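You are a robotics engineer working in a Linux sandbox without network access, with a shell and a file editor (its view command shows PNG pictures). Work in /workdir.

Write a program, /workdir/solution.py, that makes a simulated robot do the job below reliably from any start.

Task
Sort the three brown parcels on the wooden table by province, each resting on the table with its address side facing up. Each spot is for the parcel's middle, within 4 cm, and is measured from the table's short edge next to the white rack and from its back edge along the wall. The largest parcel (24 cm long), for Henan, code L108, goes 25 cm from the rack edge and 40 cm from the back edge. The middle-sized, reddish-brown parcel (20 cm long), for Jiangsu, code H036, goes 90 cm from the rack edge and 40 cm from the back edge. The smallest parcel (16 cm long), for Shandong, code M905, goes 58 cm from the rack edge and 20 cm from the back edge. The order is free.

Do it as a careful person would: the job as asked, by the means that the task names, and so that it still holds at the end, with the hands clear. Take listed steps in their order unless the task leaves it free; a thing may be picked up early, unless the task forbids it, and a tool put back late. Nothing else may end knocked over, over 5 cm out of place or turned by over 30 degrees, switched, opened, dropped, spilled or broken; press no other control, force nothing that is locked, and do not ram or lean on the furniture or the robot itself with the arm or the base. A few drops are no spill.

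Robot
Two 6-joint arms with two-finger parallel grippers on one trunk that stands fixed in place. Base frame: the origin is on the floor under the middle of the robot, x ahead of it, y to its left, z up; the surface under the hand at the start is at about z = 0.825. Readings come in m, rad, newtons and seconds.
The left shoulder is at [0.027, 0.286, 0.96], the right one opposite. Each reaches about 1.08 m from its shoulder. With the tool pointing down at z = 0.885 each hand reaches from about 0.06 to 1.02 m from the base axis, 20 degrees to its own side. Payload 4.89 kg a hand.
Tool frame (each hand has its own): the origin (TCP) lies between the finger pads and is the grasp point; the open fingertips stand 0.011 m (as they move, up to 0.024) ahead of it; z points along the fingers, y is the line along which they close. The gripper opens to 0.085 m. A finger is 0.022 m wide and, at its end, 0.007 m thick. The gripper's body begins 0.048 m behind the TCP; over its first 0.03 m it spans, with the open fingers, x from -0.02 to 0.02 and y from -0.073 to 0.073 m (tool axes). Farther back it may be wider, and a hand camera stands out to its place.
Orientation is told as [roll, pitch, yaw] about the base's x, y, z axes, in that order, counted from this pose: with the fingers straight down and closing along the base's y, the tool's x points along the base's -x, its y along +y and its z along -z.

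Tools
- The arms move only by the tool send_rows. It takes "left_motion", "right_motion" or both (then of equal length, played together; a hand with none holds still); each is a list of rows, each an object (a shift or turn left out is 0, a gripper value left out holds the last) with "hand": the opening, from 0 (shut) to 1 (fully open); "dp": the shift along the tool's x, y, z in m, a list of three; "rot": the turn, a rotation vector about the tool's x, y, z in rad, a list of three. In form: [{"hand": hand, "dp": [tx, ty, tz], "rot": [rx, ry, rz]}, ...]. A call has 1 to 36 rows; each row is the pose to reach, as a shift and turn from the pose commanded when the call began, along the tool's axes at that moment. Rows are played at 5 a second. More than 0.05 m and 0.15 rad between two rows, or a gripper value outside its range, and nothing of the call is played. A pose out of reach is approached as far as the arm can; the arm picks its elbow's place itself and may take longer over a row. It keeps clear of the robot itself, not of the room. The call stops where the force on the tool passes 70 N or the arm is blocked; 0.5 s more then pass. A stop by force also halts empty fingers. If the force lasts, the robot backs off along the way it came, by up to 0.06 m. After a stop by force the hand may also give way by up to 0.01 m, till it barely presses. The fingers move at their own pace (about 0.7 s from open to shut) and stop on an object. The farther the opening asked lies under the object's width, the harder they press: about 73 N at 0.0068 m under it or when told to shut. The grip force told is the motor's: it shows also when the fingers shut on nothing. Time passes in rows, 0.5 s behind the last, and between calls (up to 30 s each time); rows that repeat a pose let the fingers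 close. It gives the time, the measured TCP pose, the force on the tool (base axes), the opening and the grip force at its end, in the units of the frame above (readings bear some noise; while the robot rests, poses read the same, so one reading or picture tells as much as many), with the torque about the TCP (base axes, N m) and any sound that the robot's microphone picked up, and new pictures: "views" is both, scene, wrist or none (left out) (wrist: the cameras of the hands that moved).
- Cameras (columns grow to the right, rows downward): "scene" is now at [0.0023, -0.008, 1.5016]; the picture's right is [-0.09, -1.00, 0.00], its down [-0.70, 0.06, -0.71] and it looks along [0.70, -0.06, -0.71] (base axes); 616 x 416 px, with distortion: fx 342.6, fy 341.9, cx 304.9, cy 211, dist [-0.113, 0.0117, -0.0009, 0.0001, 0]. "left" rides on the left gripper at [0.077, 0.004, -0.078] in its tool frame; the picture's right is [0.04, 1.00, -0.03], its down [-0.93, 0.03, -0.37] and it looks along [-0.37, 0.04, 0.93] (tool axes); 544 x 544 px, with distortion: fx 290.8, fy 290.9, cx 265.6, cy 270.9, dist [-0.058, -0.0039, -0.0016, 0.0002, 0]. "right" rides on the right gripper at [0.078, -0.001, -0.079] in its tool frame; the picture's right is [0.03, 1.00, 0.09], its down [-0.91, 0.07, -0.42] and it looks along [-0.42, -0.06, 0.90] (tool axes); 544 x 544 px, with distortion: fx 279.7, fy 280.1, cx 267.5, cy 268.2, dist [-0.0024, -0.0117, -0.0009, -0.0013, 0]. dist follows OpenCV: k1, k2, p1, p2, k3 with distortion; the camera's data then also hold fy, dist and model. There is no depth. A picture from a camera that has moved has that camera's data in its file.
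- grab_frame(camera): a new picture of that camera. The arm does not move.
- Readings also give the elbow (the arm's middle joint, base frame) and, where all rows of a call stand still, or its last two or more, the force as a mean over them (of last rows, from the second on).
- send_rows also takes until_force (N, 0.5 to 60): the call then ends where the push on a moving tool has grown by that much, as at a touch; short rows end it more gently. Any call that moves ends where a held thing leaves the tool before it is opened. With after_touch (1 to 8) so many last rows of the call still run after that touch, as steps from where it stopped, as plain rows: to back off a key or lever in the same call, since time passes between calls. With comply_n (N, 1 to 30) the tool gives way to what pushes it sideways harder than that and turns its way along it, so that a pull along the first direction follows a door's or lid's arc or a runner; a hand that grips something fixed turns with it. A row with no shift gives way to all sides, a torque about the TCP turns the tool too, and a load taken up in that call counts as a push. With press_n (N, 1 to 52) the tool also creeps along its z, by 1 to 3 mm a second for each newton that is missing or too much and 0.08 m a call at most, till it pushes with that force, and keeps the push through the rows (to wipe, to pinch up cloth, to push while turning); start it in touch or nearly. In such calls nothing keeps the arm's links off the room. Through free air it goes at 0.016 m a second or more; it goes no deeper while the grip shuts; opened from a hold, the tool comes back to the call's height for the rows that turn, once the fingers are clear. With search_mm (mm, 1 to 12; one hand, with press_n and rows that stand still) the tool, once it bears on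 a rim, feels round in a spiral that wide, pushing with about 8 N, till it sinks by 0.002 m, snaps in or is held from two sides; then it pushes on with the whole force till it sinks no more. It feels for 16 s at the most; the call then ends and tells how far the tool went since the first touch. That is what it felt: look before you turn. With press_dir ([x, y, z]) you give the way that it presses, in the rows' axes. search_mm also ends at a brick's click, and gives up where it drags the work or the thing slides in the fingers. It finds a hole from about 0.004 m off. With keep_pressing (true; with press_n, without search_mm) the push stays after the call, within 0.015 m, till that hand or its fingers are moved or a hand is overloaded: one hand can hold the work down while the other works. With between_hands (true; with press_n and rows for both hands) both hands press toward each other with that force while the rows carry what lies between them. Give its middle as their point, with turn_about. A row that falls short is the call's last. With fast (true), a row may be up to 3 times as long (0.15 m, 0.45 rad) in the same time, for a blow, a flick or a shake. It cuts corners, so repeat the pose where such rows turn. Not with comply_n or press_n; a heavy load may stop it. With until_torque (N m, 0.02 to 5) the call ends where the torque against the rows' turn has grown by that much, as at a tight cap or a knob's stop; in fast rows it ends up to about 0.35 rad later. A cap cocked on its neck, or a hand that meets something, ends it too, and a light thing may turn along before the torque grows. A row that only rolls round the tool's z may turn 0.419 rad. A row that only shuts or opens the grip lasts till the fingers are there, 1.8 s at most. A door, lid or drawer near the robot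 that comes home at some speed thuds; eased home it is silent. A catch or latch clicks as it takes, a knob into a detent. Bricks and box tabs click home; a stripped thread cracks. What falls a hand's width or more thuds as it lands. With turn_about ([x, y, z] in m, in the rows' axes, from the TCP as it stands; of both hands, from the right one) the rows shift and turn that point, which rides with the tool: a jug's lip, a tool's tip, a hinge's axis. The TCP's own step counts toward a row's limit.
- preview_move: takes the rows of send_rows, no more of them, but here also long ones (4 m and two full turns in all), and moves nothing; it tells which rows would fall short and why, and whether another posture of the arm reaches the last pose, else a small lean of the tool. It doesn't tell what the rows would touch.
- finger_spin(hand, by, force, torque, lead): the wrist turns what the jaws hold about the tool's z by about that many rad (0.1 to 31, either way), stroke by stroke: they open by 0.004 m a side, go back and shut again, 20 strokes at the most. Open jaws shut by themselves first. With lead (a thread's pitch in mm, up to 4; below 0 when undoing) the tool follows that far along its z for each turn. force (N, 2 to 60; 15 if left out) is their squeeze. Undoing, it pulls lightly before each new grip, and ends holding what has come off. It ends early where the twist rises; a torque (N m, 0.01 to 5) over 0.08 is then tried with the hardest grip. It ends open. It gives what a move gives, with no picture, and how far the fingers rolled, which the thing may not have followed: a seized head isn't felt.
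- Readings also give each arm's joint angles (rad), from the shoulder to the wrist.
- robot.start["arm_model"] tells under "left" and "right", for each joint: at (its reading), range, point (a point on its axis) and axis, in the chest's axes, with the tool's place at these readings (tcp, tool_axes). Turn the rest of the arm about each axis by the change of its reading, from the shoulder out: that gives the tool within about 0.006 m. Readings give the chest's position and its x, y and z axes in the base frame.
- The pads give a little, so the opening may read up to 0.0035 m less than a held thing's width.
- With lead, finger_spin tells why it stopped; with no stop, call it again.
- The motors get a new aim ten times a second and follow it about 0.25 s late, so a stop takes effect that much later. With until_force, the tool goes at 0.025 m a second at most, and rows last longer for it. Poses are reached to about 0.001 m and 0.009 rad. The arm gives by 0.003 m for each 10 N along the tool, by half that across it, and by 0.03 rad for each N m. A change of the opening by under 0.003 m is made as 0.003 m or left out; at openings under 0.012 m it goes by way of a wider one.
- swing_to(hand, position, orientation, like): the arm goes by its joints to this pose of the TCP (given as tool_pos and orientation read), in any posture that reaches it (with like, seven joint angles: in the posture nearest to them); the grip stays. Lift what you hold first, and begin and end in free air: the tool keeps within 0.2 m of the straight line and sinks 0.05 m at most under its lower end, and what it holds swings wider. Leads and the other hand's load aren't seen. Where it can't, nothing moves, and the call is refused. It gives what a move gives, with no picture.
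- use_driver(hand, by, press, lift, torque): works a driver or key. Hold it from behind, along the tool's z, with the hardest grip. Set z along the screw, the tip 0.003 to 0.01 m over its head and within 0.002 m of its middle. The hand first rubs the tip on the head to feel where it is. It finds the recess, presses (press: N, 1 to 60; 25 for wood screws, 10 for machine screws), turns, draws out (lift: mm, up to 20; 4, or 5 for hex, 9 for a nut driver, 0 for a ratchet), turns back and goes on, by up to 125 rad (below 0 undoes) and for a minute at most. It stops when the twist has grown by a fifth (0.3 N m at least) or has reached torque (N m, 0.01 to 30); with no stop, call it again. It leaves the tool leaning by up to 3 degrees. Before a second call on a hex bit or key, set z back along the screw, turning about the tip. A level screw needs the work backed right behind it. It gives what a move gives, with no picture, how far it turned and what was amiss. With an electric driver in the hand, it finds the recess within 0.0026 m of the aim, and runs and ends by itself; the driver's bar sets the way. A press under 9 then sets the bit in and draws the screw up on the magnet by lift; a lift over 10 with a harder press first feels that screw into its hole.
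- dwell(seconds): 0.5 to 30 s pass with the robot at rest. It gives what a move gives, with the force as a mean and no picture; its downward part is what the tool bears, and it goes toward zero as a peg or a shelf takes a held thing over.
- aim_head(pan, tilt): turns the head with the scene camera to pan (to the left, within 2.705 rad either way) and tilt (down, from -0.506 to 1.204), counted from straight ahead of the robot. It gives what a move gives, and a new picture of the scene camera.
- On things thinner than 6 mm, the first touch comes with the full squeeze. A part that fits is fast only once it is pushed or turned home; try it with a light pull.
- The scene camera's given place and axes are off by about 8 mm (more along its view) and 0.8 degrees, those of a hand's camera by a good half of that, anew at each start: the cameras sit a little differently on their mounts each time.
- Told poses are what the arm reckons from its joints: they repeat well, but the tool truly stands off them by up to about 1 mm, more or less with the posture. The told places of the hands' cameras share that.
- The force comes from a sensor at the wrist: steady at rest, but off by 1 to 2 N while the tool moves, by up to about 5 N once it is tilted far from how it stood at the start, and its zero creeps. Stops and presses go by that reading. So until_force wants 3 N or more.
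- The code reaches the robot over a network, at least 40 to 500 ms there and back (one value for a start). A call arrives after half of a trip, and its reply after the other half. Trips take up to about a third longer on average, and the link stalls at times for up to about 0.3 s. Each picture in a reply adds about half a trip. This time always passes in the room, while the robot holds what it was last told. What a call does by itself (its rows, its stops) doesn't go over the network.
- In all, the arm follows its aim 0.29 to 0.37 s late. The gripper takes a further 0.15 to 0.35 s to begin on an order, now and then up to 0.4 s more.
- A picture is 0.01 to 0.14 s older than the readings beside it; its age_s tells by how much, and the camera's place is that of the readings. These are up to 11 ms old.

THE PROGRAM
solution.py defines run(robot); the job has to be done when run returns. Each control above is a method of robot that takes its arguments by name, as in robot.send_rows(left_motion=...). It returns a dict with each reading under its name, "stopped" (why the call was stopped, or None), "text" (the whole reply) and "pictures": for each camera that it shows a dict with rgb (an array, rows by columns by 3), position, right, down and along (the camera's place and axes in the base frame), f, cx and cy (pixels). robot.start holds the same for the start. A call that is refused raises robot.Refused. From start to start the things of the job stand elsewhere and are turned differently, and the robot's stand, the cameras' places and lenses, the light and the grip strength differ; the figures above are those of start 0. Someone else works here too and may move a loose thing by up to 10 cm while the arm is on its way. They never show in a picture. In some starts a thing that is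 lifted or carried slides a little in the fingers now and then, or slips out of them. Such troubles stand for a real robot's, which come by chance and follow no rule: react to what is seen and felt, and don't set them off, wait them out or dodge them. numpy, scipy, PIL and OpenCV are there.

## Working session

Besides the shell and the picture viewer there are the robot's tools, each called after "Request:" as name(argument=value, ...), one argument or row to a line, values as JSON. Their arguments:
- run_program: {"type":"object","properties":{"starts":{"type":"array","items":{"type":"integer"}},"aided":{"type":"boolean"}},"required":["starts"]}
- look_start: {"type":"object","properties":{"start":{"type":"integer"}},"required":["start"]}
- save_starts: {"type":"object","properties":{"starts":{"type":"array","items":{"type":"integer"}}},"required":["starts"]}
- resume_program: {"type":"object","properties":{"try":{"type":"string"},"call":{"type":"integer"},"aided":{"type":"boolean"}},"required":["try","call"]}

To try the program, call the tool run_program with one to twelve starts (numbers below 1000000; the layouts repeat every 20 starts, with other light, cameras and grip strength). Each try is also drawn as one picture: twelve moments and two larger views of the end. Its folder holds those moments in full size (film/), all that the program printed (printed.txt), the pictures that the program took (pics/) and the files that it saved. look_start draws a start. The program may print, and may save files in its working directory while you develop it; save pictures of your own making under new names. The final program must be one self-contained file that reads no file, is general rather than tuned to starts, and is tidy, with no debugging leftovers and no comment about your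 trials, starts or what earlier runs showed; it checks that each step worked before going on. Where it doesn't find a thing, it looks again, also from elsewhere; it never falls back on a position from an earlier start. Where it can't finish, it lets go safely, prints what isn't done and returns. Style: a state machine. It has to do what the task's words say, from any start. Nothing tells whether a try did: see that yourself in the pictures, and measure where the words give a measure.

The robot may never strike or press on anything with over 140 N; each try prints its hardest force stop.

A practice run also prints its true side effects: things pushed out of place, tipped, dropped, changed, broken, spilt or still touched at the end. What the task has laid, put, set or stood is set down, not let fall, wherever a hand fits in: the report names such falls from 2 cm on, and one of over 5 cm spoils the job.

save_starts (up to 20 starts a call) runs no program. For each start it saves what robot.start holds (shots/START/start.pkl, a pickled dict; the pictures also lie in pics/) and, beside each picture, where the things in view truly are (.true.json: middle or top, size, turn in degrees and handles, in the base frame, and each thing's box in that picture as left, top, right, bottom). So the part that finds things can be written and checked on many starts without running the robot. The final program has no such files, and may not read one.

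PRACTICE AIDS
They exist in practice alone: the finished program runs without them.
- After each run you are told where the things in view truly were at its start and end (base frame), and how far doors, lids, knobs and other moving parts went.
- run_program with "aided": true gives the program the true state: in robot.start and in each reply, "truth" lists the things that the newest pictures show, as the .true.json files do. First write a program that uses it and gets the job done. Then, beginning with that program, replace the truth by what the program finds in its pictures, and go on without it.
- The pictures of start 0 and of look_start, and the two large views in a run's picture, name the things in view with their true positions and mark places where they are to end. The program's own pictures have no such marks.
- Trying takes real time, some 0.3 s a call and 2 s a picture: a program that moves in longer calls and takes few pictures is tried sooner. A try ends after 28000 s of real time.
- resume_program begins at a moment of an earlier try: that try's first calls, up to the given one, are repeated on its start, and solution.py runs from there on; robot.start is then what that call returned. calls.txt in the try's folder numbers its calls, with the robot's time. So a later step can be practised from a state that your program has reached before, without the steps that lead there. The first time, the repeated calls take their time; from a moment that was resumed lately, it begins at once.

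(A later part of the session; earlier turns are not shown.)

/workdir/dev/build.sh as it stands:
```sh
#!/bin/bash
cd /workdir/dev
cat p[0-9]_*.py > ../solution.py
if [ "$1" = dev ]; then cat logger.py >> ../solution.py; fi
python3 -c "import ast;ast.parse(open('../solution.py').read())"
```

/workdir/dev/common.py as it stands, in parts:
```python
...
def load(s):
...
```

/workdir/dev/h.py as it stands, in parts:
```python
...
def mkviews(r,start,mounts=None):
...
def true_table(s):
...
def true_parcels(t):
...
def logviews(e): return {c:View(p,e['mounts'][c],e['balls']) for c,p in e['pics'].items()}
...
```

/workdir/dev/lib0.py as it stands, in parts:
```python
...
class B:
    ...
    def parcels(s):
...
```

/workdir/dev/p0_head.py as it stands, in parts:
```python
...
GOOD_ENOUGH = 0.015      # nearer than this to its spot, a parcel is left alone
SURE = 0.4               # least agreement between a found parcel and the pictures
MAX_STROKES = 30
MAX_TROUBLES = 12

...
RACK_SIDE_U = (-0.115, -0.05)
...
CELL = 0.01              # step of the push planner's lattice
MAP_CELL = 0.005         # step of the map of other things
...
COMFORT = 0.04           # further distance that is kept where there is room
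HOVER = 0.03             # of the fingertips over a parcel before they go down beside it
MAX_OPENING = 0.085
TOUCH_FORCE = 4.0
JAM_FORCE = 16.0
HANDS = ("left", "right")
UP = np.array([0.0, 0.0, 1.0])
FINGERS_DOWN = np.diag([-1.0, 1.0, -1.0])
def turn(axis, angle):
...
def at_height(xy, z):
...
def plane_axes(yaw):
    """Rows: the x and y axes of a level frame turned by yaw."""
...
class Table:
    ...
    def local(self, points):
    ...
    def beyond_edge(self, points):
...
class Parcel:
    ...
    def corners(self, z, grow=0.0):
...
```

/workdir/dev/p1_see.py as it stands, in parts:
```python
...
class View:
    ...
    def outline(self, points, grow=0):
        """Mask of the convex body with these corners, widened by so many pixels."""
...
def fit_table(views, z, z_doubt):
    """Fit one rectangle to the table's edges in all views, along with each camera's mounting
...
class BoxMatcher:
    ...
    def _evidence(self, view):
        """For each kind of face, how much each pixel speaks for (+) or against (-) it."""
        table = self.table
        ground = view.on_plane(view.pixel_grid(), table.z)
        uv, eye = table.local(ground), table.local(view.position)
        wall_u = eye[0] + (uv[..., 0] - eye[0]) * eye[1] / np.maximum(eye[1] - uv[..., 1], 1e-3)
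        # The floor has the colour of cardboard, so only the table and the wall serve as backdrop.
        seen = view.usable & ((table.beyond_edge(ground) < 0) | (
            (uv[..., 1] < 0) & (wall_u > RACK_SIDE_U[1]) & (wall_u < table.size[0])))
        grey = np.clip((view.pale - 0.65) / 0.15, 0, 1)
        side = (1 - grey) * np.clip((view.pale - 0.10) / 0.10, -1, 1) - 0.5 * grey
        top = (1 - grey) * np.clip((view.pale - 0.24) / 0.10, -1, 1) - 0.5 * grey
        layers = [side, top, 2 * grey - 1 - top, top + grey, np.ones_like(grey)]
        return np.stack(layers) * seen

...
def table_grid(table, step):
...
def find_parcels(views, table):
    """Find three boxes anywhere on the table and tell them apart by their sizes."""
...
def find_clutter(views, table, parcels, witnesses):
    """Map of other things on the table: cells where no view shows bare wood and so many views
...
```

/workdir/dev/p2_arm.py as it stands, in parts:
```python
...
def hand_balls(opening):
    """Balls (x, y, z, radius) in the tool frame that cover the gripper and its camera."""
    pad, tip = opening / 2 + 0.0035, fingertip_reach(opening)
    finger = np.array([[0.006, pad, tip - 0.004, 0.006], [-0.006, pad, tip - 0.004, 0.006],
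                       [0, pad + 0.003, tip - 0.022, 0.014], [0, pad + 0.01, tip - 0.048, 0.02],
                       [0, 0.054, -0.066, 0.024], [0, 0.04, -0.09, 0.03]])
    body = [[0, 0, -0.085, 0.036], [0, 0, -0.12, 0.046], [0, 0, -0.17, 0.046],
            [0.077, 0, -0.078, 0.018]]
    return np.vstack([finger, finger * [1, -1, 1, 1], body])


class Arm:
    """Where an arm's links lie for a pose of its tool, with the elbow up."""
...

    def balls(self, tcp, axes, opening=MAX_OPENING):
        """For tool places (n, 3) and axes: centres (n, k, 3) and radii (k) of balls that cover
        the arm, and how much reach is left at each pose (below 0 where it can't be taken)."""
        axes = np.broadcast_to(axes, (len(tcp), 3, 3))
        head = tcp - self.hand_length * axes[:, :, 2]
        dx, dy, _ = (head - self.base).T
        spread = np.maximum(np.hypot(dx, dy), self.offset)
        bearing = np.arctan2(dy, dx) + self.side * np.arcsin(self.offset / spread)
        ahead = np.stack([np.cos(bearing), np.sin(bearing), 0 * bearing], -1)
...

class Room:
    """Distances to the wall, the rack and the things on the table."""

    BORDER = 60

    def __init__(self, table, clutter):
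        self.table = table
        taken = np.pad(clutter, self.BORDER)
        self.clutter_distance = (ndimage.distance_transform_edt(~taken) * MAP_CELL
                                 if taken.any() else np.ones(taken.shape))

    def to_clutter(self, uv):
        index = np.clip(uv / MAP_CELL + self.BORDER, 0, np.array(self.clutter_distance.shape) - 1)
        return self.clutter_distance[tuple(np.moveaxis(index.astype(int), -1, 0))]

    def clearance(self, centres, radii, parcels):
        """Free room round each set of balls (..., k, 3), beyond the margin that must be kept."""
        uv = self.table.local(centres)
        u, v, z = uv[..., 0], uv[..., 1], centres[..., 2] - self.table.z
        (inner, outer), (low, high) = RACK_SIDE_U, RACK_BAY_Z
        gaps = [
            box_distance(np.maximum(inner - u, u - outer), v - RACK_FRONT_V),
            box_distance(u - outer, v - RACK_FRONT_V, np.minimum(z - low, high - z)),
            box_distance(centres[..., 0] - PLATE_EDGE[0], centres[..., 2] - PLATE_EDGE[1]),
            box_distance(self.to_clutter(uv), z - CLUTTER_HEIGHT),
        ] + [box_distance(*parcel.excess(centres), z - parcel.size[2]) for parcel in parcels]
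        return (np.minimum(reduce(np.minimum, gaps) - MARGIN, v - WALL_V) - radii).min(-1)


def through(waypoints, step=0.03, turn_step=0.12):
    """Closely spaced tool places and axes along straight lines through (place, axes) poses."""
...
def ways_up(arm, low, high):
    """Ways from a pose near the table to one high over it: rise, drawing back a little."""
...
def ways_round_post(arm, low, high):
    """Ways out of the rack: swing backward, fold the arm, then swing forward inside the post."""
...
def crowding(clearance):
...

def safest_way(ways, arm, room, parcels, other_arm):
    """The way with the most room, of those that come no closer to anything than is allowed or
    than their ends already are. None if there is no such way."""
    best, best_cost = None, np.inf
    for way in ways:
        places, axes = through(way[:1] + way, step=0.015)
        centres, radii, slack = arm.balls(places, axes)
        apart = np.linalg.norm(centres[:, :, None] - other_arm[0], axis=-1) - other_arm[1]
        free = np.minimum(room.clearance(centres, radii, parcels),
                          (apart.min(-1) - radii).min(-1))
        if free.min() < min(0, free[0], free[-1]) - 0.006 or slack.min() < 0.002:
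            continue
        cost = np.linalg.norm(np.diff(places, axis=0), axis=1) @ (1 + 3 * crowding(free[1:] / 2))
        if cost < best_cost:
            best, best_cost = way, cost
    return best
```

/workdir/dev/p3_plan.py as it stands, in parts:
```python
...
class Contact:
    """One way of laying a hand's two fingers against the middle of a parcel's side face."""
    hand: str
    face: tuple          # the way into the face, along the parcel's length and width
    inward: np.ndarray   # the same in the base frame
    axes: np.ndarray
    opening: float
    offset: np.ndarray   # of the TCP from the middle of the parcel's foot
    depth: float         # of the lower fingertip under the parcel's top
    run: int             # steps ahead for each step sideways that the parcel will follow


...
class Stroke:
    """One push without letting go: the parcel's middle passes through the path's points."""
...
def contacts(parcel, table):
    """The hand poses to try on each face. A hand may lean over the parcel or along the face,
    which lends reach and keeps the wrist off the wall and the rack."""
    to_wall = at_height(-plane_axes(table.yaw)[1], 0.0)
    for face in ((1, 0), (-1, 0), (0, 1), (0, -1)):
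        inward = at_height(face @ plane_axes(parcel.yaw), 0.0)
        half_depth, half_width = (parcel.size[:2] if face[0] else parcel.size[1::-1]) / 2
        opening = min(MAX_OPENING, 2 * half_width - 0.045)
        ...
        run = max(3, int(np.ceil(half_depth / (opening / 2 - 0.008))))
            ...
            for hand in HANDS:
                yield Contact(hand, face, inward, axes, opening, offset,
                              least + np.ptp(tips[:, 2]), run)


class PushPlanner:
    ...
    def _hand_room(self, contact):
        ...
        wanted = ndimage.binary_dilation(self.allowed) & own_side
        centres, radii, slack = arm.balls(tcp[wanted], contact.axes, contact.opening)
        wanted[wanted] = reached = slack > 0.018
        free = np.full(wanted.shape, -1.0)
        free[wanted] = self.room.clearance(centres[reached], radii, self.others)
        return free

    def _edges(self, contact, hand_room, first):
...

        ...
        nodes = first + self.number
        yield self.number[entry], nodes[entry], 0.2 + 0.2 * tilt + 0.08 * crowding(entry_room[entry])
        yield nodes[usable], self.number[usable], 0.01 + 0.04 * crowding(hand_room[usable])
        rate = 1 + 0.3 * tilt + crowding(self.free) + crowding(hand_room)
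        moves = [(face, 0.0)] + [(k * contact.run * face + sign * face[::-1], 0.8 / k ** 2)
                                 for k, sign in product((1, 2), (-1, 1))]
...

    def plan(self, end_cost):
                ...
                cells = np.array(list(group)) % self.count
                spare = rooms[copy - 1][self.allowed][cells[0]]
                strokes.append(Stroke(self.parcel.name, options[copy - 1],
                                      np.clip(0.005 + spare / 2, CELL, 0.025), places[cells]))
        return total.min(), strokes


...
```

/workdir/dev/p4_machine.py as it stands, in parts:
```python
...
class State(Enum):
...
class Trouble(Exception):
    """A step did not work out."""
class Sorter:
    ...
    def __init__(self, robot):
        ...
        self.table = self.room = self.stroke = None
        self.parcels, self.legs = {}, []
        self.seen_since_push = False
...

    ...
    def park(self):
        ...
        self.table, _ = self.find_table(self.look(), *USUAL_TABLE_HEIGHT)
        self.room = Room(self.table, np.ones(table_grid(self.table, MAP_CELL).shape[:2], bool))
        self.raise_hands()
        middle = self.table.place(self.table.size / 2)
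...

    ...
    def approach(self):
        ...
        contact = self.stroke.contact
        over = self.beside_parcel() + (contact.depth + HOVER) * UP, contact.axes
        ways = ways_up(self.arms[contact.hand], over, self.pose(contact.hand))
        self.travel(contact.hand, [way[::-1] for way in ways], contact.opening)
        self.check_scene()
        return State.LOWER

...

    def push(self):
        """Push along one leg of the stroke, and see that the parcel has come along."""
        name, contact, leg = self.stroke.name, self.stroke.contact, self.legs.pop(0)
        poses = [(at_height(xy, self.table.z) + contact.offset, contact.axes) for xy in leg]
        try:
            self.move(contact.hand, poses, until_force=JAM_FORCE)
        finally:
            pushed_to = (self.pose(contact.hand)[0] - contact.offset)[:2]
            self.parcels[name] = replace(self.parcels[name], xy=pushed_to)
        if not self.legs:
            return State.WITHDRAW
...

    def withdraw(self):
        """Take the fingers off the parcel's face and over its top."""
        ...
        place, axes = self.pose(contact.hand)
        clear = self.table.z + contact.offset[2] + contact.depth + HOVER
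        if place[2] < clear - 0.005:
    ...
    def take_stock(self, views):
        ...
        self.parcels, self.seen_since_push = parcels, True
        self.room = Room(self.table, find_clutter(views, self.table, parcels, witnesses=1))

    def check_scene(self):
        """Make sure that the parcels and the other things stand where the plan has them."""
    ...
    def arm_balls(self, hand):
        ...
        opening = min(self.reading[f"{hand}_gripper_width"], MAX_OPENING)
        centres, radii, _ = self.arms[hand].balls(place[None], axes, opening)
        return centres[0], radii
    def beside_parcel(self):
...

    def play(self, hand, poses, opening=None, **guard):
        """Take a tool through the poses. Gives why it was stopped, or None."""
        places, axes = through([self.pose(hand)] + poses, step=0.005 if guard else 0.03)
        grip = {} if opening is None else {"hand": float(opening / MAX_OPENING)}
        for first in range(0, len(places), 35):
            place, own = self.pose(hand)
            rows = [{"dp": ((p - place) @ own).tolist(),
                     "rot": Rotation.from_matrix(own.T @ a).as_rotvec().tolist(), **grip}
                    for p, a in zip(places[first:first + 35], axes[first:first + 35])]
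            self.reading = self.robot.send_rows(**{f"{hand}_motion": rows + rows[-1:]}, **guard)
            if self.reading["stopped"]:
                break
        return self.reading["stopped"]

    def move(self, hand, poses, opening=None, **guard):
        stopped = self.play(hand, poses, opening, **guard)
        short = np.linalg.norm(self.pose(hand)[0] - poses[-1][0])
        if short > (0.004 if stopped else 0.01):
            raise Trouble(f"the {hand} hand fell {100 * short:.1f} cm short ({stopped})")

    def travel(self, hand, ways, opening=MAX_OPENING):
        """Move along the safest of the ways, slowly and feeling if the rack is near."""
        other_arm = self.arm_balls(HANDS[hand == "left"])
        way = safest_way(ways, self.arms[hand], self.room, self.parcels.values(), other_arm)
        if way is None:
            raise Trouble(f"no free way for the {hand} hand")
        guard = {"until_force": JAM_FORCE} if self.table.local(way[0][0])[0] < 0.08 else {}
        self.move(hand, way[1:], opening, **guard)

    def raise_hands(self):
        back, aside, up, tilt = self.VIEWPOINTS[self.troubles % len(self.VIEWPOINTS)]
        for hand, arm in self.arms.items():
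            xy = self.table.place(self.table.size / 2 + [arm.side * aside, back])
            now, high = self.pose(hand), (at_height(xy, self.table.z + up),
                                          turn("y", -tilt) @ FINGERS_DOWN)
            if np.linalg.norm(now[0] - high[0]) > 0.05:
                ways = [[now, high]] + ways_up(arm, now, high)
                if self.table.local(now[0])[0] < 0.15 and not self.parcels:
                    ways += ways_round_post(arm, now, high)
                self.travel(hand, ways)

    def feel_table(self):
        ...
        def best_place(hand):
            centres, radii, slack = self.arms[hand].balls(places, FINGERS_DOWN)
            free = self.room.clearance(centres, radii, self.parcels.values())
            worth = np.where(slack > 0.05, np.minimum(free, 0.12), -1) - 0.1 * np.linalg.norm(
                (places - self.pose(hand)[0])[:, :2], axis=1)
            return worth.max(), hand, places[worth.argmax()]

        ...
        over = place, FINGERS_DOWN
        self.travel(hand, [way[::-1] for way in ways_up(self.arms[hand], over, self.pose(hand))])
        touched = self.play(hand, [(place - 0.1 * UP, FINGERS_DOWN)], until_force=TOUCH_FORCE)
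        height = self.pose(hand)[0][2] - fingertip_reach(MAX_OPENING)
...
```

```bash
cd /workdir/dev && mkdir -p bak && cp p*.py bak/ && python3 - <<'E'
import re
def sub(f,a,b):
    s=open(f).read(); assert s.count(a)==1,(f,a,s.count(a)); open(f,'w').write(s.replace(a,b))
# hand model
sub('p2_arm.py','''    body = [[0, 0, -0.085, 0.036], [0, 0, -0.12, 0.046], [0, 0, -0.17, 0.046],
            [0.077, 0, -0.078, 0.018]]
''','''    body = [[0, 0, -0.105, 0.061], [0, 0, -0.165, 0.056], [0.083, 0, -0.088, 0.02]]
''')
# evidence
sub('p1_see.py','''        seen = view.usable & ((table.beyond_edge(ground) < 0) | (
            (uv[..., 1] < 0) & (wall_u > RACK_SIDE_U[1]) & (wall_u < table.size[0])))
''','''        wall = (uv[..., 1] < 0) & (wall_u > RACK_SIDE_U[1]) & (wall_u < table.size[0])
        seen = view.usable & (wall | (table.beyond_edge(ground) < 0))
''')
sub('p1_see.py','''        layers = [side, top, 2 * grey - 1 - top, top + grey, np.ones_like(grey)]
''','''        # The wall is as grey as a label, so in front of it grey is no sign of one.
        label = grey * (2 - wall) - 1
        layers = [side, top, label - top, top + grey * (1 - 0.5 * wall), np.ones_like(grey)]
''')
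E
cat > t4.py <<'E'
from h import *
# survey accuracy on logged looks
def red(V,p,tb):
    out=[]
    for c,v in V.items():
        m=v.outline(p.corners(tb.z,grow=-0.01))&v.usable&(v.pale>0.2)&(v.pale<0.6)
        out.append(v.redness[m])
    return np.median(np.concatenate(out))
for f in sys.argv[1:]:
  for i,e in enumerate(pickle.load(open(f+'/log.pkl','rb'))):
    if e['who']!='survey' or not e['truth']: continue
    V=logviews(e); tb=Table(**e['table']); t0=time.time()
    P,a=find_parcels(list(V.values()),tb); TP=true_parcels(e['truth'])
    print(f.split('/')[-1],i,*['%3d %3d %5.1f a%.2f %s|'%(*(1000*(P[n].xy-TP[n].xy)),(np.degrees(P[n].yaw-TP[n].yaw)+90)%180-90,a[n],np.round(P[n].label*1000).astype(int)) for n in TP],round(time.time()-t0,1),flush=True)
E
python3 t4.py ../runs/007_start13; python3 t1.py | tail -8
```

```text
007_start13 2   2  -4  -3.9 a0.65 [-67 -43  91  47]|   0   3  -1.0 a0.47 [-58 -37  90  52]|  -2   4   2.3 a0.82 [-59 -36  70  44]| 3.8
007_start13 4   1  -6  -3.3 a0.67 [-65 -45  86  47]|   3   2  -1.1 a0.45 [-58 -34  91  56]|  -3   2   2.4 a0.80 [-58 -35  71  44]| 3.7
007_start13 7   0  -2  -4.7 a0.68 [-84 -50  68  42]|   0   2  -0.9 a0.45 [-57 -37  91  51]|  -3   2   1.4 a0.81 [-58 -35  71  44]| 3.8
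007_start13 9   1  -2  -5.0 a0.69 [-90 -49  67  40]|   0   4  -0.5 a0.48 [-58 -37  91  51]|  -2   3   2.6 a0.83 [-58 -34  72  44]| 3.9
007_start13 11   0  -2  -5.3 a0.69 [-84 -50  67  42]|   0   2  -1.2 a0.45 [-58 -36  90  52]|  -4   2   2.7 a0.81 [-57 -36  72  44]| 3.7
007_start13 13   0  -2  -5.9 a0.68 [-88 -50  67  41]|   0   4  -0.4 a0.48 [-58 -37  91  52]|  -2   3   2.7 a0.82 [-58 -34  71  44]| 3.6
007_start13 15   1  -4  -4.8 a0.65 [-90 -48  67  43]|   0   3  -0.4 a0.45 [-58 -37  91  51]|  -3   3   2.7 a0.83 [-58 -36  71  44]| 3.8
007_start13 17   0  -3  -5.4 a0.68 [-66 -43  84  49]|   1   2  -0.6 a0.43 [-58 -35  90  53]|  -3   2   2.7 a0.80 [-58 -36  72  44]| 3.6
007_start13 19   1  -1  -5.5 a0.70 [-67 -40  89  51]|   1   5  -0.5 a0.51 [-59 -36  90  53]|  -4   2   2.3 a0.82 [-57 -35  73  44]| 3.6
007_start13 21   1  -3  -4.4 a0.65 [-89 -48  67  42]|   1   4   0.7 a0.46 [-59 -34  89  54]|  -2   4   2.8 a0.83 [-59 -36  70  44]| 3.6
007_start13 23   0  -2  -5.1 a0.68 [-67 -42  84  49]|   4   2   1.5 a0.45 [-56 -34  91  56]|  -4   2   2.9 a0.81 [-57 -36  72  44]| 3.7
007_start13 25   2  -2  -5.5 a0.68 [-67 -41  90  49]|   0   4  -0.5 a0.48 [-58 -39  90  52]|  -4   2   2.5 a0.82 [-57 -34  73  44]| 3.7
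007_start13 27   3  -3  -5.1 a0.65 [-91 -48  65  42]|   0   3  -0.6 a0.46 [-58 -37  91  52]|  -3   3   2.3 a0.82 [-58 -36  71  44]| 3.7
007_start13 29   0  -2  -5.2 a0.69 [-85 -50  66  42]|   4   3   2.3 a0.44 [-57 -33  90  57]|  -3   2   2.1 a0.81 [-58 -34  71  44]| 3.6
1 -19 [2, 3, 3] [1.203 0.711] | 4 -1 -3.6 a0.80 [-84 -51  66  41]| -5 0 1.0 a0.79 [-61 -43  87  46]| -1 -2 4.5 a0.81 [-58 -35  71  40]| 3.3
13 -24 [3, 8, 5] [1.202 0.707] | 1 -4 -2.8 a0.66 [-87 -47  57  44]| 0 4 -1.5 a0.47 [-58 -36  90  52]| -3 4 2.2 a0.83 [-59 -35  71  44]| 3.6
14 -14 [5, 4, 2] [1.195 0.706] | -4 -1 -1.2 a0.67 [-79 -60  70  33]| 9 -2 1.8 a0.70 [-48 -38  99  49]| 0 0 3.3 a0.76 [-56 -31  70  45]| 3.5
2 -7 [6, 5, 5] [1.201 0.704] | -6 -2 -3.8 a0.81 [-87 -58  69  34]| 0 3 -1.7 a0.63 [-62 -37  88  53]| -3 -1 2.3 a0.81 [-58 -34  71  42]| 3.5
3 -12 [10, 8, 7] [1.192 0.706] | -1 -3 -3.6 a0.68 [-78 -46  70  40]| -2 -1 -5.1 a0.81 [-59 -43  73  45]| -1 -3 2.4 a0.77 [-53 -32  73  44]| 3.4
4 -21 [7, 9, 8] [1.197 0.71 ] | 9 -4 2.8 a0.80 [-67 -36  83  58]| 12 -4 -1.9 a0.86 [-66 -43  73  48]| 2 -2 -0.6 a0.76 [-76 -46  55  30]| 3.4
5 -20 [4, 5, 4] [1.184 0.704] | 3 -2 -4.5 a0.74 [-79 -52  67  37]| 0 -3 -1.0 a0.74 [-61 -37  96  47]| 0 -2 -0.6 a0.71 [-69 -44  59  31]| 3.6
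9 -2 [7, 6, 5] [1.203 0.711] | 1 -6 -4.1 a0.85 [-82 -54  63  35]| -1 -4 0.2 a0.69 [-60 -41  90  49]| -3 -4 1.3 a0.70 [-58 -33  72  38]| 3.4
```

```bash
cd /workdir && grep -rhoi "stopped in row [0-9]* ([a-z ]*): [^;]*\|[a-z :()0-9]*left the tool[a-z ;,]*" runs/*/printed.txt | sed 's/row [0-9]*/row N/' | sort | uniq -c; python3 - <<'E'
import pickle,numpy as np
for s in range(20):
    d=pickle.load(open(f'/workdir/shots/{s}/start.pkl','rb'))
    print(s,d['left_tool_pos'],d['left_orientation'],d['right_tool_pos'],d['right_orientation'],d['head pan, tilt'])
E
```

```text
      2 stopped in row N (left hand): the force on the tool changed by as much as was asked
      3 stopped in row N (left hand): the held thing left the tool; the commanded pose is now the measured one N
     14 stopped in row N (right hand): the force on the tool changed by as much as was asked
      3 stopped in row N (right hand): the held thing left the tool; the commanded pose is now the measured one N
0 [0.58, 0.1552, 1.0764] [0.0, 0.002, 0.0] [0.5099, -0.8892, 0.9926] [0.0, 0.0, 0.0] [-0.091, 0.785]
1 [0.5458, 0.1279, 1.0581] [0.0, 0.0, 0.0] [0.6697, -0.3346, 1.0517] [0.0, 0.0, 0.0] [-0.138, 0.958]
2 [0.5259, 0.3527, 1.0238] [0.0, -0.002, 0.002] [0.6099, -0.1575, 1.0323] [0.0, -0.002, 0.0] [0.079, 0.805]
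3 [0.6863, 0.3476, 1.0682] [0.0, 0.0, 0.0] [0.6048, -0.2288, 1.0506] [0.0, 0.0, 0.0] [0.073, 0.764]
4 [0.6136, 0.3177, 1.0656] [0.0, 0.0, 0.0] [0.5838, -0.168, 1.0667] [-0.002, 0.0, 0.0] [0.164, 0.902]
5 [0.5886, 0.2598, 1.0274] [0.0, 0.0, -0.002] [0.6815, -0.3213, 1.0121] [-0.003, 0.0, -0.002] [0.026, 0.981]
6 [0.5021, 0.2482, 1.0874] [0.002, 0.002, 0.0] [0.3148, -0.5254, 1.0465] [0.0, 0.0, 0.0] [0.005, 0.829]
7 [0.678, 0.2283, 1.0183] [0.0, 0.0, 0.0] [0.5534, -0.3542, 1.0294] [0.0, 0.0, 0.0] [0.037, 1.042]
8 [0.6412, 0.2934, 1.0334] [0.0, 0.002, -0.002] [0.6094, -0.2381, 0.994] [0.0, 0.0, 0.0] [0.045, 0.75]
9 [0.6608, 0.2054, 0.9885] [0.0, 0.0, 0.0] [0.6869, -0.2878, 1.0325] [0.0, -0.002, 0.0] [0.079, 0.805]
10 [0.596, 0.2333, 0.9814] [0.0, 0.0, 0.0] [0.6342, -0.2498, 1.0824] [0.0, 0.0, 0.002] [-0.147, 0.838]
11 [0.5297, 0.2975, 1.0548] [-0.002, -0.002, 0.0] [0.6463, -0.1677, 0.9981] [0.0, 0.0, 0.0] [-0.01, 0.953]
12 [0.5283, 0.1882, 1.0423] [0.0, 0.0, 0.0] [0.5777, -0.4009, 0.9938] [0.0, 0.0, 0.0] [-0.056, 0.888]
13 [0.5272, 0.1911, 1.0589] [0.0, 0.0, 0.0] [0.6444, -0.398, 1.0699] [0.0, 0.0, 0.0] [0.054, 0.749]
14 [0.5672, 0.3281, 0.9987] [0.0, 0.0, 0.0] [0.6871, -0.1937, 0.9995] [0.0, 0.0, 0.0] [0.016, 0.81]
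15 [0.6427, 0.0718, 1.0159] [0.0, 0.0, 0.0] [0.5503, -0.4057, 0.9952] [0.0, 0.002, 0.004] [-0.213, 0.925]
16 [0.5266, 0.1916, 1.0801] [0.0, 0.0, 0.0] [0.6181, -0.3693, 1.0664] [0.0, -0.002, 0.002] [0.0, 0.953]
17 [0.6181, 0.2461, 0.981] [0.0, 0.0, 0.0] [0.3834, -0.6333, 1.0097] [0.0, 0.0, 0.0] [0.061, 0.752]
18 [0.5447, 0.1322, 1.0073] [0.0, 0.0, 0.0] [0.5499, -0.2942, 0.9714] [-0.002, 0.0, -0.002] [-0.066, 0.707]
19 [0.5717, 0.3363, 1.0038] [0.0, -0.001, 0.0] [0.5726, -0.2149, 1.0532] [0.0, -0.002, -0.001] [-0.017, 0.89]
```

```bash
cd /workdir/dev && cat > ed.py <<'E'
def sub(f,a,b):
    s=open(f).read(); assert s.count(a)==1,(f,a,s.count(a)); open(f,'w').write(s.replace(a,b))
def between(f,a,b,new):
    s=open(f).read(); assert s.count(a)==1,(f,a,s.count(a)); i=s.index(a); j=s.index(b,i) if b else len(s); open(f,'w').write(s[:i]+new+s[j:])
E
python3 - <<'E'
from ed import *
sub('p0_head.py','SURE = 0.4 ','SURE = 0.3 ')
sub('p0_head.py','MAX_TROUBLES = 12','MAX_TROUBLES = 16')
sub('p0_head.py','''HOVER = 0.03             # of the fingertips over a parcel before they go down beside it
''','''HOVER = 0.145            # of the fingertips over the table before they go down beside a parcel
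SPARE_REACH = 0.008      # an arm never stretches closer than this to its full length
''')
between('p2_arm.py','def safest_way(',None,'''def safest_way(ways, arm, room, parcels, other_arm):
    """The way with the most room. Gives it, the least clearance on each of its legs, and whether
    it is free: in reach, and no closer to anything than is allowed or than its ends already are."""
    def judge(way):
        legs = [through([a, a, b], step=0.015) for a, b in pairwise(way)]
        places, axes = map(np.concatenate, zip(*legs))
        centres, radii, slack = arm.balls(places, axes)
        apart = np.linalg.norm(centres[:, :, None] - other_arm[0], axis=-1) - other_arm[1]
        free = np.minimum(room.clearance(centres, radii, parcels),
                          (apart.min(-1) - radii).min(-1))
        fault = max(0, min(0, free[0], free[-1]) - 0.006 - free.min(),
                    min(SPARE_REACH / 2, slack[0]) - slack.min())
        cost = np.linalg.norm(np.diff(places, axis=0), axis=1) @ (1 + 3 * crowding(free[1:] / 2))
        firsts = np.cumsum([0] + [len(leg[0]) for leg in legs[:-1]])
        return cost + 1e4 * fault, way, np.minimum.reduceat(free, firsts), fault == 0

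    return min(map(judge, ways), key=lambda verdict: verdict[0])[1:]


''')
sub('p3_plan.py','''    depth: float         # of the lower fingertip under the parcel's top
''','''    rise: float          # from there up to where the fingertips pass over all parcels
''')
sub('p3_plan.py','''                yield Contact(hand, face, inward, axes, opening, offset,
                              least + np.ptp(tips[:, 2]), run)
''','''                yield Contact(hand, face, inward, axes, opening, offset,
                              HOVER - offset[2] - tips[:, 2].min(), run)
''')
sub('p3_plan.py','''        centres, radii, slack = arm.balls(tcp[wanted], contact.axes, contact.opening)
        wanted[wanted] = reached = slack > 0.018
        free = np.full(wanted.shape, -1.0)
        free[wanted] = self.room.clearance(centres[reached], radii, self.others)
''','''        wanted[wanted] = arm.slack(tcp[wanted] + contact.rise * UP, contact.axes) > SPARE_REACH
        free = np.full(wanted.shape, -1.0)
        free[wanted] = self.room.clearance(
            *arm.balls(tcp[wanted], contact.axes, contact.opening), self.others)
''')
between('p2_arm.py','    def balls(self','class Room','''    def _wrist(self, tcp, axes):
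        """For tool places (n, 3) and axes: where the three wrist joints lie, from the hand
        inward, and the normal of the upright plane in which the arm folds."""
        head = tcp - self.hand_length * axes[..., 2]
        dx, dy, _ = (head - self.base).T
        bearing = np.arctan2(dy, dx) + self.side * np.arcsin(
            self.offset / np.maximum(np.hypot(dx, dy), self.offset))
        across = at_height(plane_axes(bearing)[1].T, 0.0)
        link = np.cross(axes[..., 2], across)
        knuckle = head - self.wrist_length * link / np.linalg.norm(link, axis=1, keepdims=True)
        return head, knuckle, knuckle + self.side * self.offset * across, across

    def slack(self, tcp, axes):
        """How much reach is left at each pose; below 0 where the arm can't take it."""
        head, knuckle, wrist, _ = self._wrist(tcp, axes)
        in_range = (np.linalg.norm((head - self.base)[:, :2], axis=1) > 0.2) & (
            ((head - knuckle) * axes[..., 0]).sum(1) < 0.85 * self.wrist_length)
        span = np.linalg.norm(wrist - self.base, axis=1)
        return np.where(in_range, self.upper + self.fore - span, -1.0)

    def balls(self, tcp, axes, opening=MAX_OPENING):
        """Centres (n, k, 3) and radii (k) of balls that cover the arm at each pose."""
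        head, knuckle, wrist, across = self._wrist(tcp, axes)
        span = np.linalg.norm(wrist - self.base, axis=1, keepdims=True)
        line, inward = (wrist - self.base) / span, knuckle - wrist
        part = (span ** 2 + self.upper ** 2 - self.fore ** 2) / (2 * span)
        elbow = self.base + part * line + np.cross(line, across) * np.sqrt(
            np.maximum(self.upper ** 2 - part ** 2, 0))
        links = [(head, 0.06), (knuckle, 0.058), (wrist, 0.055), ((wrist + knuckle) / 2, 0.048),
                 (elbow, 0.07), (elbow + inward, 0.078)]
        links += [(wrist + t * (elbow - wrist), 0.05) for t in np.linspace(0.14, 0.84, 6)]
        links += [(self.base + inward + t * (elbow - self.base), 0.064 if t else 0.08)
                  for t in np.linspace(0, 0.85, 6)]
        hand = hand_balls(opening)
        centres = np.concatenate([tcp[:, None] + hand[:, :3] @ np.swapaxes(axes, -1, -2),
                                  np.stack([centre for centre, _ in links], 1)], 1)
        return centres, np.append(hand[:, 3], [radius for _, radius in links])


''')
sub('p2_arm.py','''        centres, radii, slack = arm.balls(places, axes)
''','''        (centres, radii), slack = arm.balls(places, axes), arm.slack(places, axes)
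''')
sub('p2_arm.py','''    """Distances to the wall, the rack and the things on the table."""
''','''    """Distances to the wall, the rack and the things on the table. `snags` are the places where
    a hand has been held up before."""
''')
sub('p2_arm.py','''    def __init__(self, table, clutter):
        self.table = table
''','''    def __init__(self, table, clutter, snags=()):
        self.table, self.snags = table, np.reshape(snags, (-1, 2))
''')
sub('p2_arm.py','''    def clearance(self, centres''','''    def snags_near(self, xy):
        return (np.linalg.norm(xy[..., None, :] - self.snags, axis=-1) < 0.04).sum(-1)

    def clearance(self, centres''')
sub('p3_plan.py','''        yield self.number[entry], nodes[entry], 0.2 + 0.2 * tilt + 0.08 * crowding(entry_room[entry])
''','''        snags = self.room.snags_near(self.places + contact.offset[:2])
        entry_cost = 0.2 + 0.2 * tilt + 0.08 * crowding(entry_room) + 0.5 * snags
        yield self.number[entry], nodes[entry], entry_cost[entry]
''')
sub('p3_plan.py','''crowding(self.free) + crowding(hand_room)
''','''crowding(self.free) + crowding(hand_room) + 6 * snags
''')
sub('p3_plan.py','''                spare = rooms[copy - 1][self.allowed][cells[0]]
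                strokes.append(Stroke(self.parcel.name, options[copy - 1],
                                      np.clip(0.005 + spare / 2, CELL, 0.025), places[cells]))
''','''                contact = options[copy - 1]
                room_behind = np.roll(rooms[copy - 1], 2 * np.array(contact.face), (0, 1))
                gap = CELL * (2 if room_behind[self.allowed][cells[0]] > CELL else 1)
                strokes.append(Stroke(self.parcel.name, contact, gap, places[cells]))
''')
f='p4_machine.py'
sub(f,'self.parcels, self.legs = {}, []','self.parcels, self.legs, self.snags = {}, [], []')
sub(f,'''        self.room = Room(self.table, np.ones(table_grid(self.table, MAP_CELL).shape[:2], bool))
''','''        unexplored = table_grid(self.table, MAP_CELL)
        self.room = Room(self.table, self.table.beyond_edge(unexplored) < -0.07)
''')
sub(f,'''self.beside_parcel() + (contact.depth + HOVER) * UP''','''self.beside_parcel() + contact.rise * UP''')
sub(f,'''        ways = ways_up(self.arms[contact.hand], over, self.pose(contact.hand))
        self.travel(contact.hand, [way[::-1] for way in ways], contact.opening)
''','''        self.come_over(contact.hand, over, contact.opening)
''')
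between(f,'    def push(self):','    def withdraw','''    def push(self):
        """See that the parcel is in front of the fingers, and push along one leg of the stroke."""
        self.check_scene()
        name, contact, leg = self.stroke.name, self.stroke.contact, self.legs.pop(0)
        poses = [(at_height(xy, self.table.z) + contact.offset, contact.axes) for xy in leg]
        self.move(contact.hand, poses, until_force=JAM_FORCE)
        self.parcels[name] = replace(self.parcels[name], xy=leg[-1])
        return State.PUSH if self.legs else State.WITHDRAW

''')
sub(f,'contact.offset[2] + contact.depth + HOVER','contact.offset[2] + contact.rise')
sub(f,'''        self.room = Room(self.table, find_clutter(views, self.table, parcels, witnesses=1))
''','''        clutter = find_clutter(views, self.table, parcels, witnesses=1)
        self.room = Room(self.table, clutter, self.snags)
''')
sub(f,'centres, radii, _ = self.arms[hand].balls(place[None], axes, opening)','centres, radii = self.arms[hand].balls(place[None], axes, opening)')
between(f,'    def play(self','    def raise_hands','''    def play(self, hand, poses, opening=None, **guard):
        """Take a tool through the poses. Gives why it was stopped, or None."""
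        places, axes = through([self.pose(hand)] + poses, step=0.005 if guard else 0.03)
        grip = {} if opening is None else {"hand": float(opening / MAX_OPENING)}
        while len(places):
            place, own = self.pose(hand)
            rows = [{"dp": ((p - place) @ own).tolist(),
                     "rot": Rotation.from_matrix(own.T @ a).as_rotvec().tolist(), **grip}
                    for p, a in zip(places[:35], axes[:35])]
            self.reading = self.robot.send_rows(**{f"{hand}_motion": rows + rows[-1:]}, **guard)
            stopped, done = self.reading["stopped"], len(rows)
            if stopped:
                # A parcel that both fingers have touched counts as held; leaving it is no fault.
                if "left the tool" not in stopped:
                    return stopped
                done = np.linalg.norm(places[:done] - self.pose(hand)[0], axis=1).argmin() + 1
            places, axes = places[done:], axes[done:]
        return None

    def move(self, hand, poses, opening=None, **guard):
        """Take a tool through the poses, and make sure that it has arrived."""
        def short():
            return np.linalg.norm(self.pose(hand)[0] - poses[-1][0])

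        stopped = self.play(hand, poses, opening, **guard)
        if not stopped and 0.004 < short() < 0.03:
            stopped = self.play(hand, poses[-1:], **guard)
        if short() > (0.004 if stopped else 0.01):
            self.snags.append(self.pose(hand)[0][:2])
            raise Trouble(f"the {hand} hand fell {100 * short():.1f} cm short ({stopped})")

    def choose_way(self, hand, ways):
        other_arm = self.arm_balls(HANDS[hand == "left"])
        return safest_way(ways, self.arms[hand], self.room, self.parcels.values(), other_arm)

    def travel(self, hand, way, clearances, opening=MAX_OPENING):
        """Move along a way, slowly and feeling on the legs that pass close to something."""
        for pose, clearance in zip(way[1:], clearances):
            guard = {"until_force": JAM_FORCE} if clearance < COMFORT / 2 else {}
            self.move(hand, [pose], opening, **guard)

    def come_over(self, hand, pose, opening=MAX_OPENING):
        """Bring a raised hand down to a pose just over the things on the table."""
        ways = [way[::-1] for way in ways_up(self.arms[hand], pose, self.pose(hand))]
        way, clearances, free = self.choose_way(hand, ways)
        if not free:
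            self.snags.append(pose[0][:2])
            raise Trouble(f"no free way for the {hand} hand")
        self.travel(hand, way, clearances, opening)

''')
sub(f,'''                self.travel(hand, ways)
''','''                self.travel(hand, *self.choose_way(hand, ways)[:2])
''')
sub(f,'''            centres, radii, slack = self.arms[hand].balls(places, FINGERS_DOWN)
            free = self.room.clearance(centres, radii, self.parcels.values())
            worth = np.where(slack > 0.05, np.minimum(free, 0.12), -1) - 0.1 * np.linalg.norm(
                (places - self.pose(hand)[0])[:, :2], axis=1)
''','''            arm = self.arms[hand]
            free = self.room.clearance(*arm.balls(places, FINGERS_DOWN), self.parcels.values())
            worth = (np.minimum(free, 0.12) - (arm.slack(places, FINGERS_DOWN) < 0.05)
                     - 0.1 * np.linalg.norm((places - self.pose(hand)[0])[:, :2], axis=1)
                     - self.room.snags_near(places[:, :2]))
''')
sub(f,'''        self.travel(hand, [way[::-1] for way in ways_up(self.arms[hand], over, self.pose(hand))])
''','''        self.come_over(hand, over)
''')
E
cat > t5.py <<'E'
from h import *
for s in range(20):
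  d,_=load(s); V=mkviews(d,d); tb,_=fit_table(V,.75,.02); T=true_table(s)
  room=Room(tb,tb.beyond_edge(table_grid(tb,MAP_CELL))<-0.07); troom=Room(T,np.zeros((240,140),bool))
  arms={h:Arm(h,d) for h in HANDS}; P={h:(np.array(d[h+'_tool_pos']),FINGERS_DOWN) for h in HANDS}
  for h,arm in arms.items():
    now=P[h]; high=at_height(tb.place(tb.size/2+[arm.side*.28,.12]),tb.z+.55),turn('y',-.18)@FINGERS_DOWN
    ways=[[now,high]]+ways_up(arm,now,high)
    if tb.local(now[0])[0]<.15: ways+=ways_round_post(arm,now,high)
    o=HANDS[h=='left']; c,r=arms[o].balls(P[o][0][None],P[o][1])
    w,cl,ok=safest_way(ways,arm,room,[],(c[0],r)); P[h]=high
    tc=safest_way([w],arm,troom,[],(c[0],r))[1]
    print(s,h,[i for i,x in enumerate(ways) if x is w],ok,(cl*1000).astype(int),'true',(tc*1000).astype(int))
E
python3 t5.py | grep right; (python3 t3.py 0 1 2 3 4 5 6 7 8 9 > a.txt & python3 t3.py 10 11 12 13 14 15 16 17 18 19 > b.txt; wait; cat a.txt b.txt)
```

```text
0 right [16] True [-24  -3  -1  33  33  33  38  48  57  57] true [-17  11  14  58  58  59  58  57  57  57]
1 right [0] True [52] true [57]
2 right [0] True [22] true [57]
3 right [0] True [33] true [57]
4 right [0] True [57] true [57]
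5 right [1] True [-7 42] true [57 57]
6 right [0] True [41] true [57]
7 right [1] True [-2 47] true [57 57]
8 right [4] True [-26  57] true [57 57]
9 right [5] True [13 57] true [57 57]
10 right [0] True [57] true [57]
11 right [5] True [ 2 57] true [57 57]
12 right [4] True [-18  58] true [58 58]
13 right [0] True [57] true [57]
14 right [4] True [-26  57] true [57 57]
15 right [4] True [-18  57] true [57 57]
16 right [0] True [57] true [57]
17 right [3] True [21 58] true [ 4 58]
18 right [7] True [-18  57] true [57 57]
19 right [0] True [39] true [58]
0 True  J:l15/0, S:r16/0,r5/0, H:r24/15, 20
1 True  H:r18/12,r17/0, J:l18/12, S:r12/0,r39/0, 20
2 True  H:r39/15, S:l21/0,r24/0, J:l21/0,l8/0, 23
3 True  J:l22/24,l10/0, S:r11/0,r4/0, H:r18/26,r10/0, 14
4 True  H:r9/0,r19/12, J:l19/24,l21/0, S:r9/0, 20
5 True  S:r11/0,r20/0, H:r14/10,r22/0, J:l9/10,l18/0,l4/23, 13
6 True  H:r16/15,r15/26, S:r12/0,r16/0, J:l12/0,l21/0, 14
7 True  J:l26/0, S:r15/0,r39/0, H:r6/0,r4/12, 16
8 True  H:r10/0,r23/0, S:r26/0,l16/0, J:l11/0,l11/0, 14
9 True  H:r18/0, J:l11/0, S:r17/0,r36/0, 15
10 True  H:r10/0,r18/0, S:l48/0, J:l9/0,l12/0, 15
11 True  H:r20/15,r16/0, J:l9/20,l25/0, S:l6/0,l3/12, 22
12 True  H:r10/0,r9/0, J:l22/15,l20/0, S:r39/0,r7/0, 18
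13 True  H:r9/12,r20/12, J:l12/20,l27/24, S:r8/0,r4/0, 19
14 True  H:r8/0,r6/12, J:l9/0,l15/0, S:r45/0, 19
15 True  J:l21/10,l18/0, S:r19/0,r21/15, H:r12/0,r15/0, 19
16 True  H:r9/0, S:r25/0, J:l8/0,l24/0, 15
17 True  J:l14/0,l19/0, S:r14/0,r18/0, H:r23/26, 16
18 True  J:l12/0, S:r21/0,r5/0, H:r6/12,r9/0, 16
19 True  H:r21/0,r14/0, J:l13/0,l5/0, S:l30/0,r34/0, 24
```

```bash
cd /workdir/dev && ./build.sh dev
```

```text
(no output)
```

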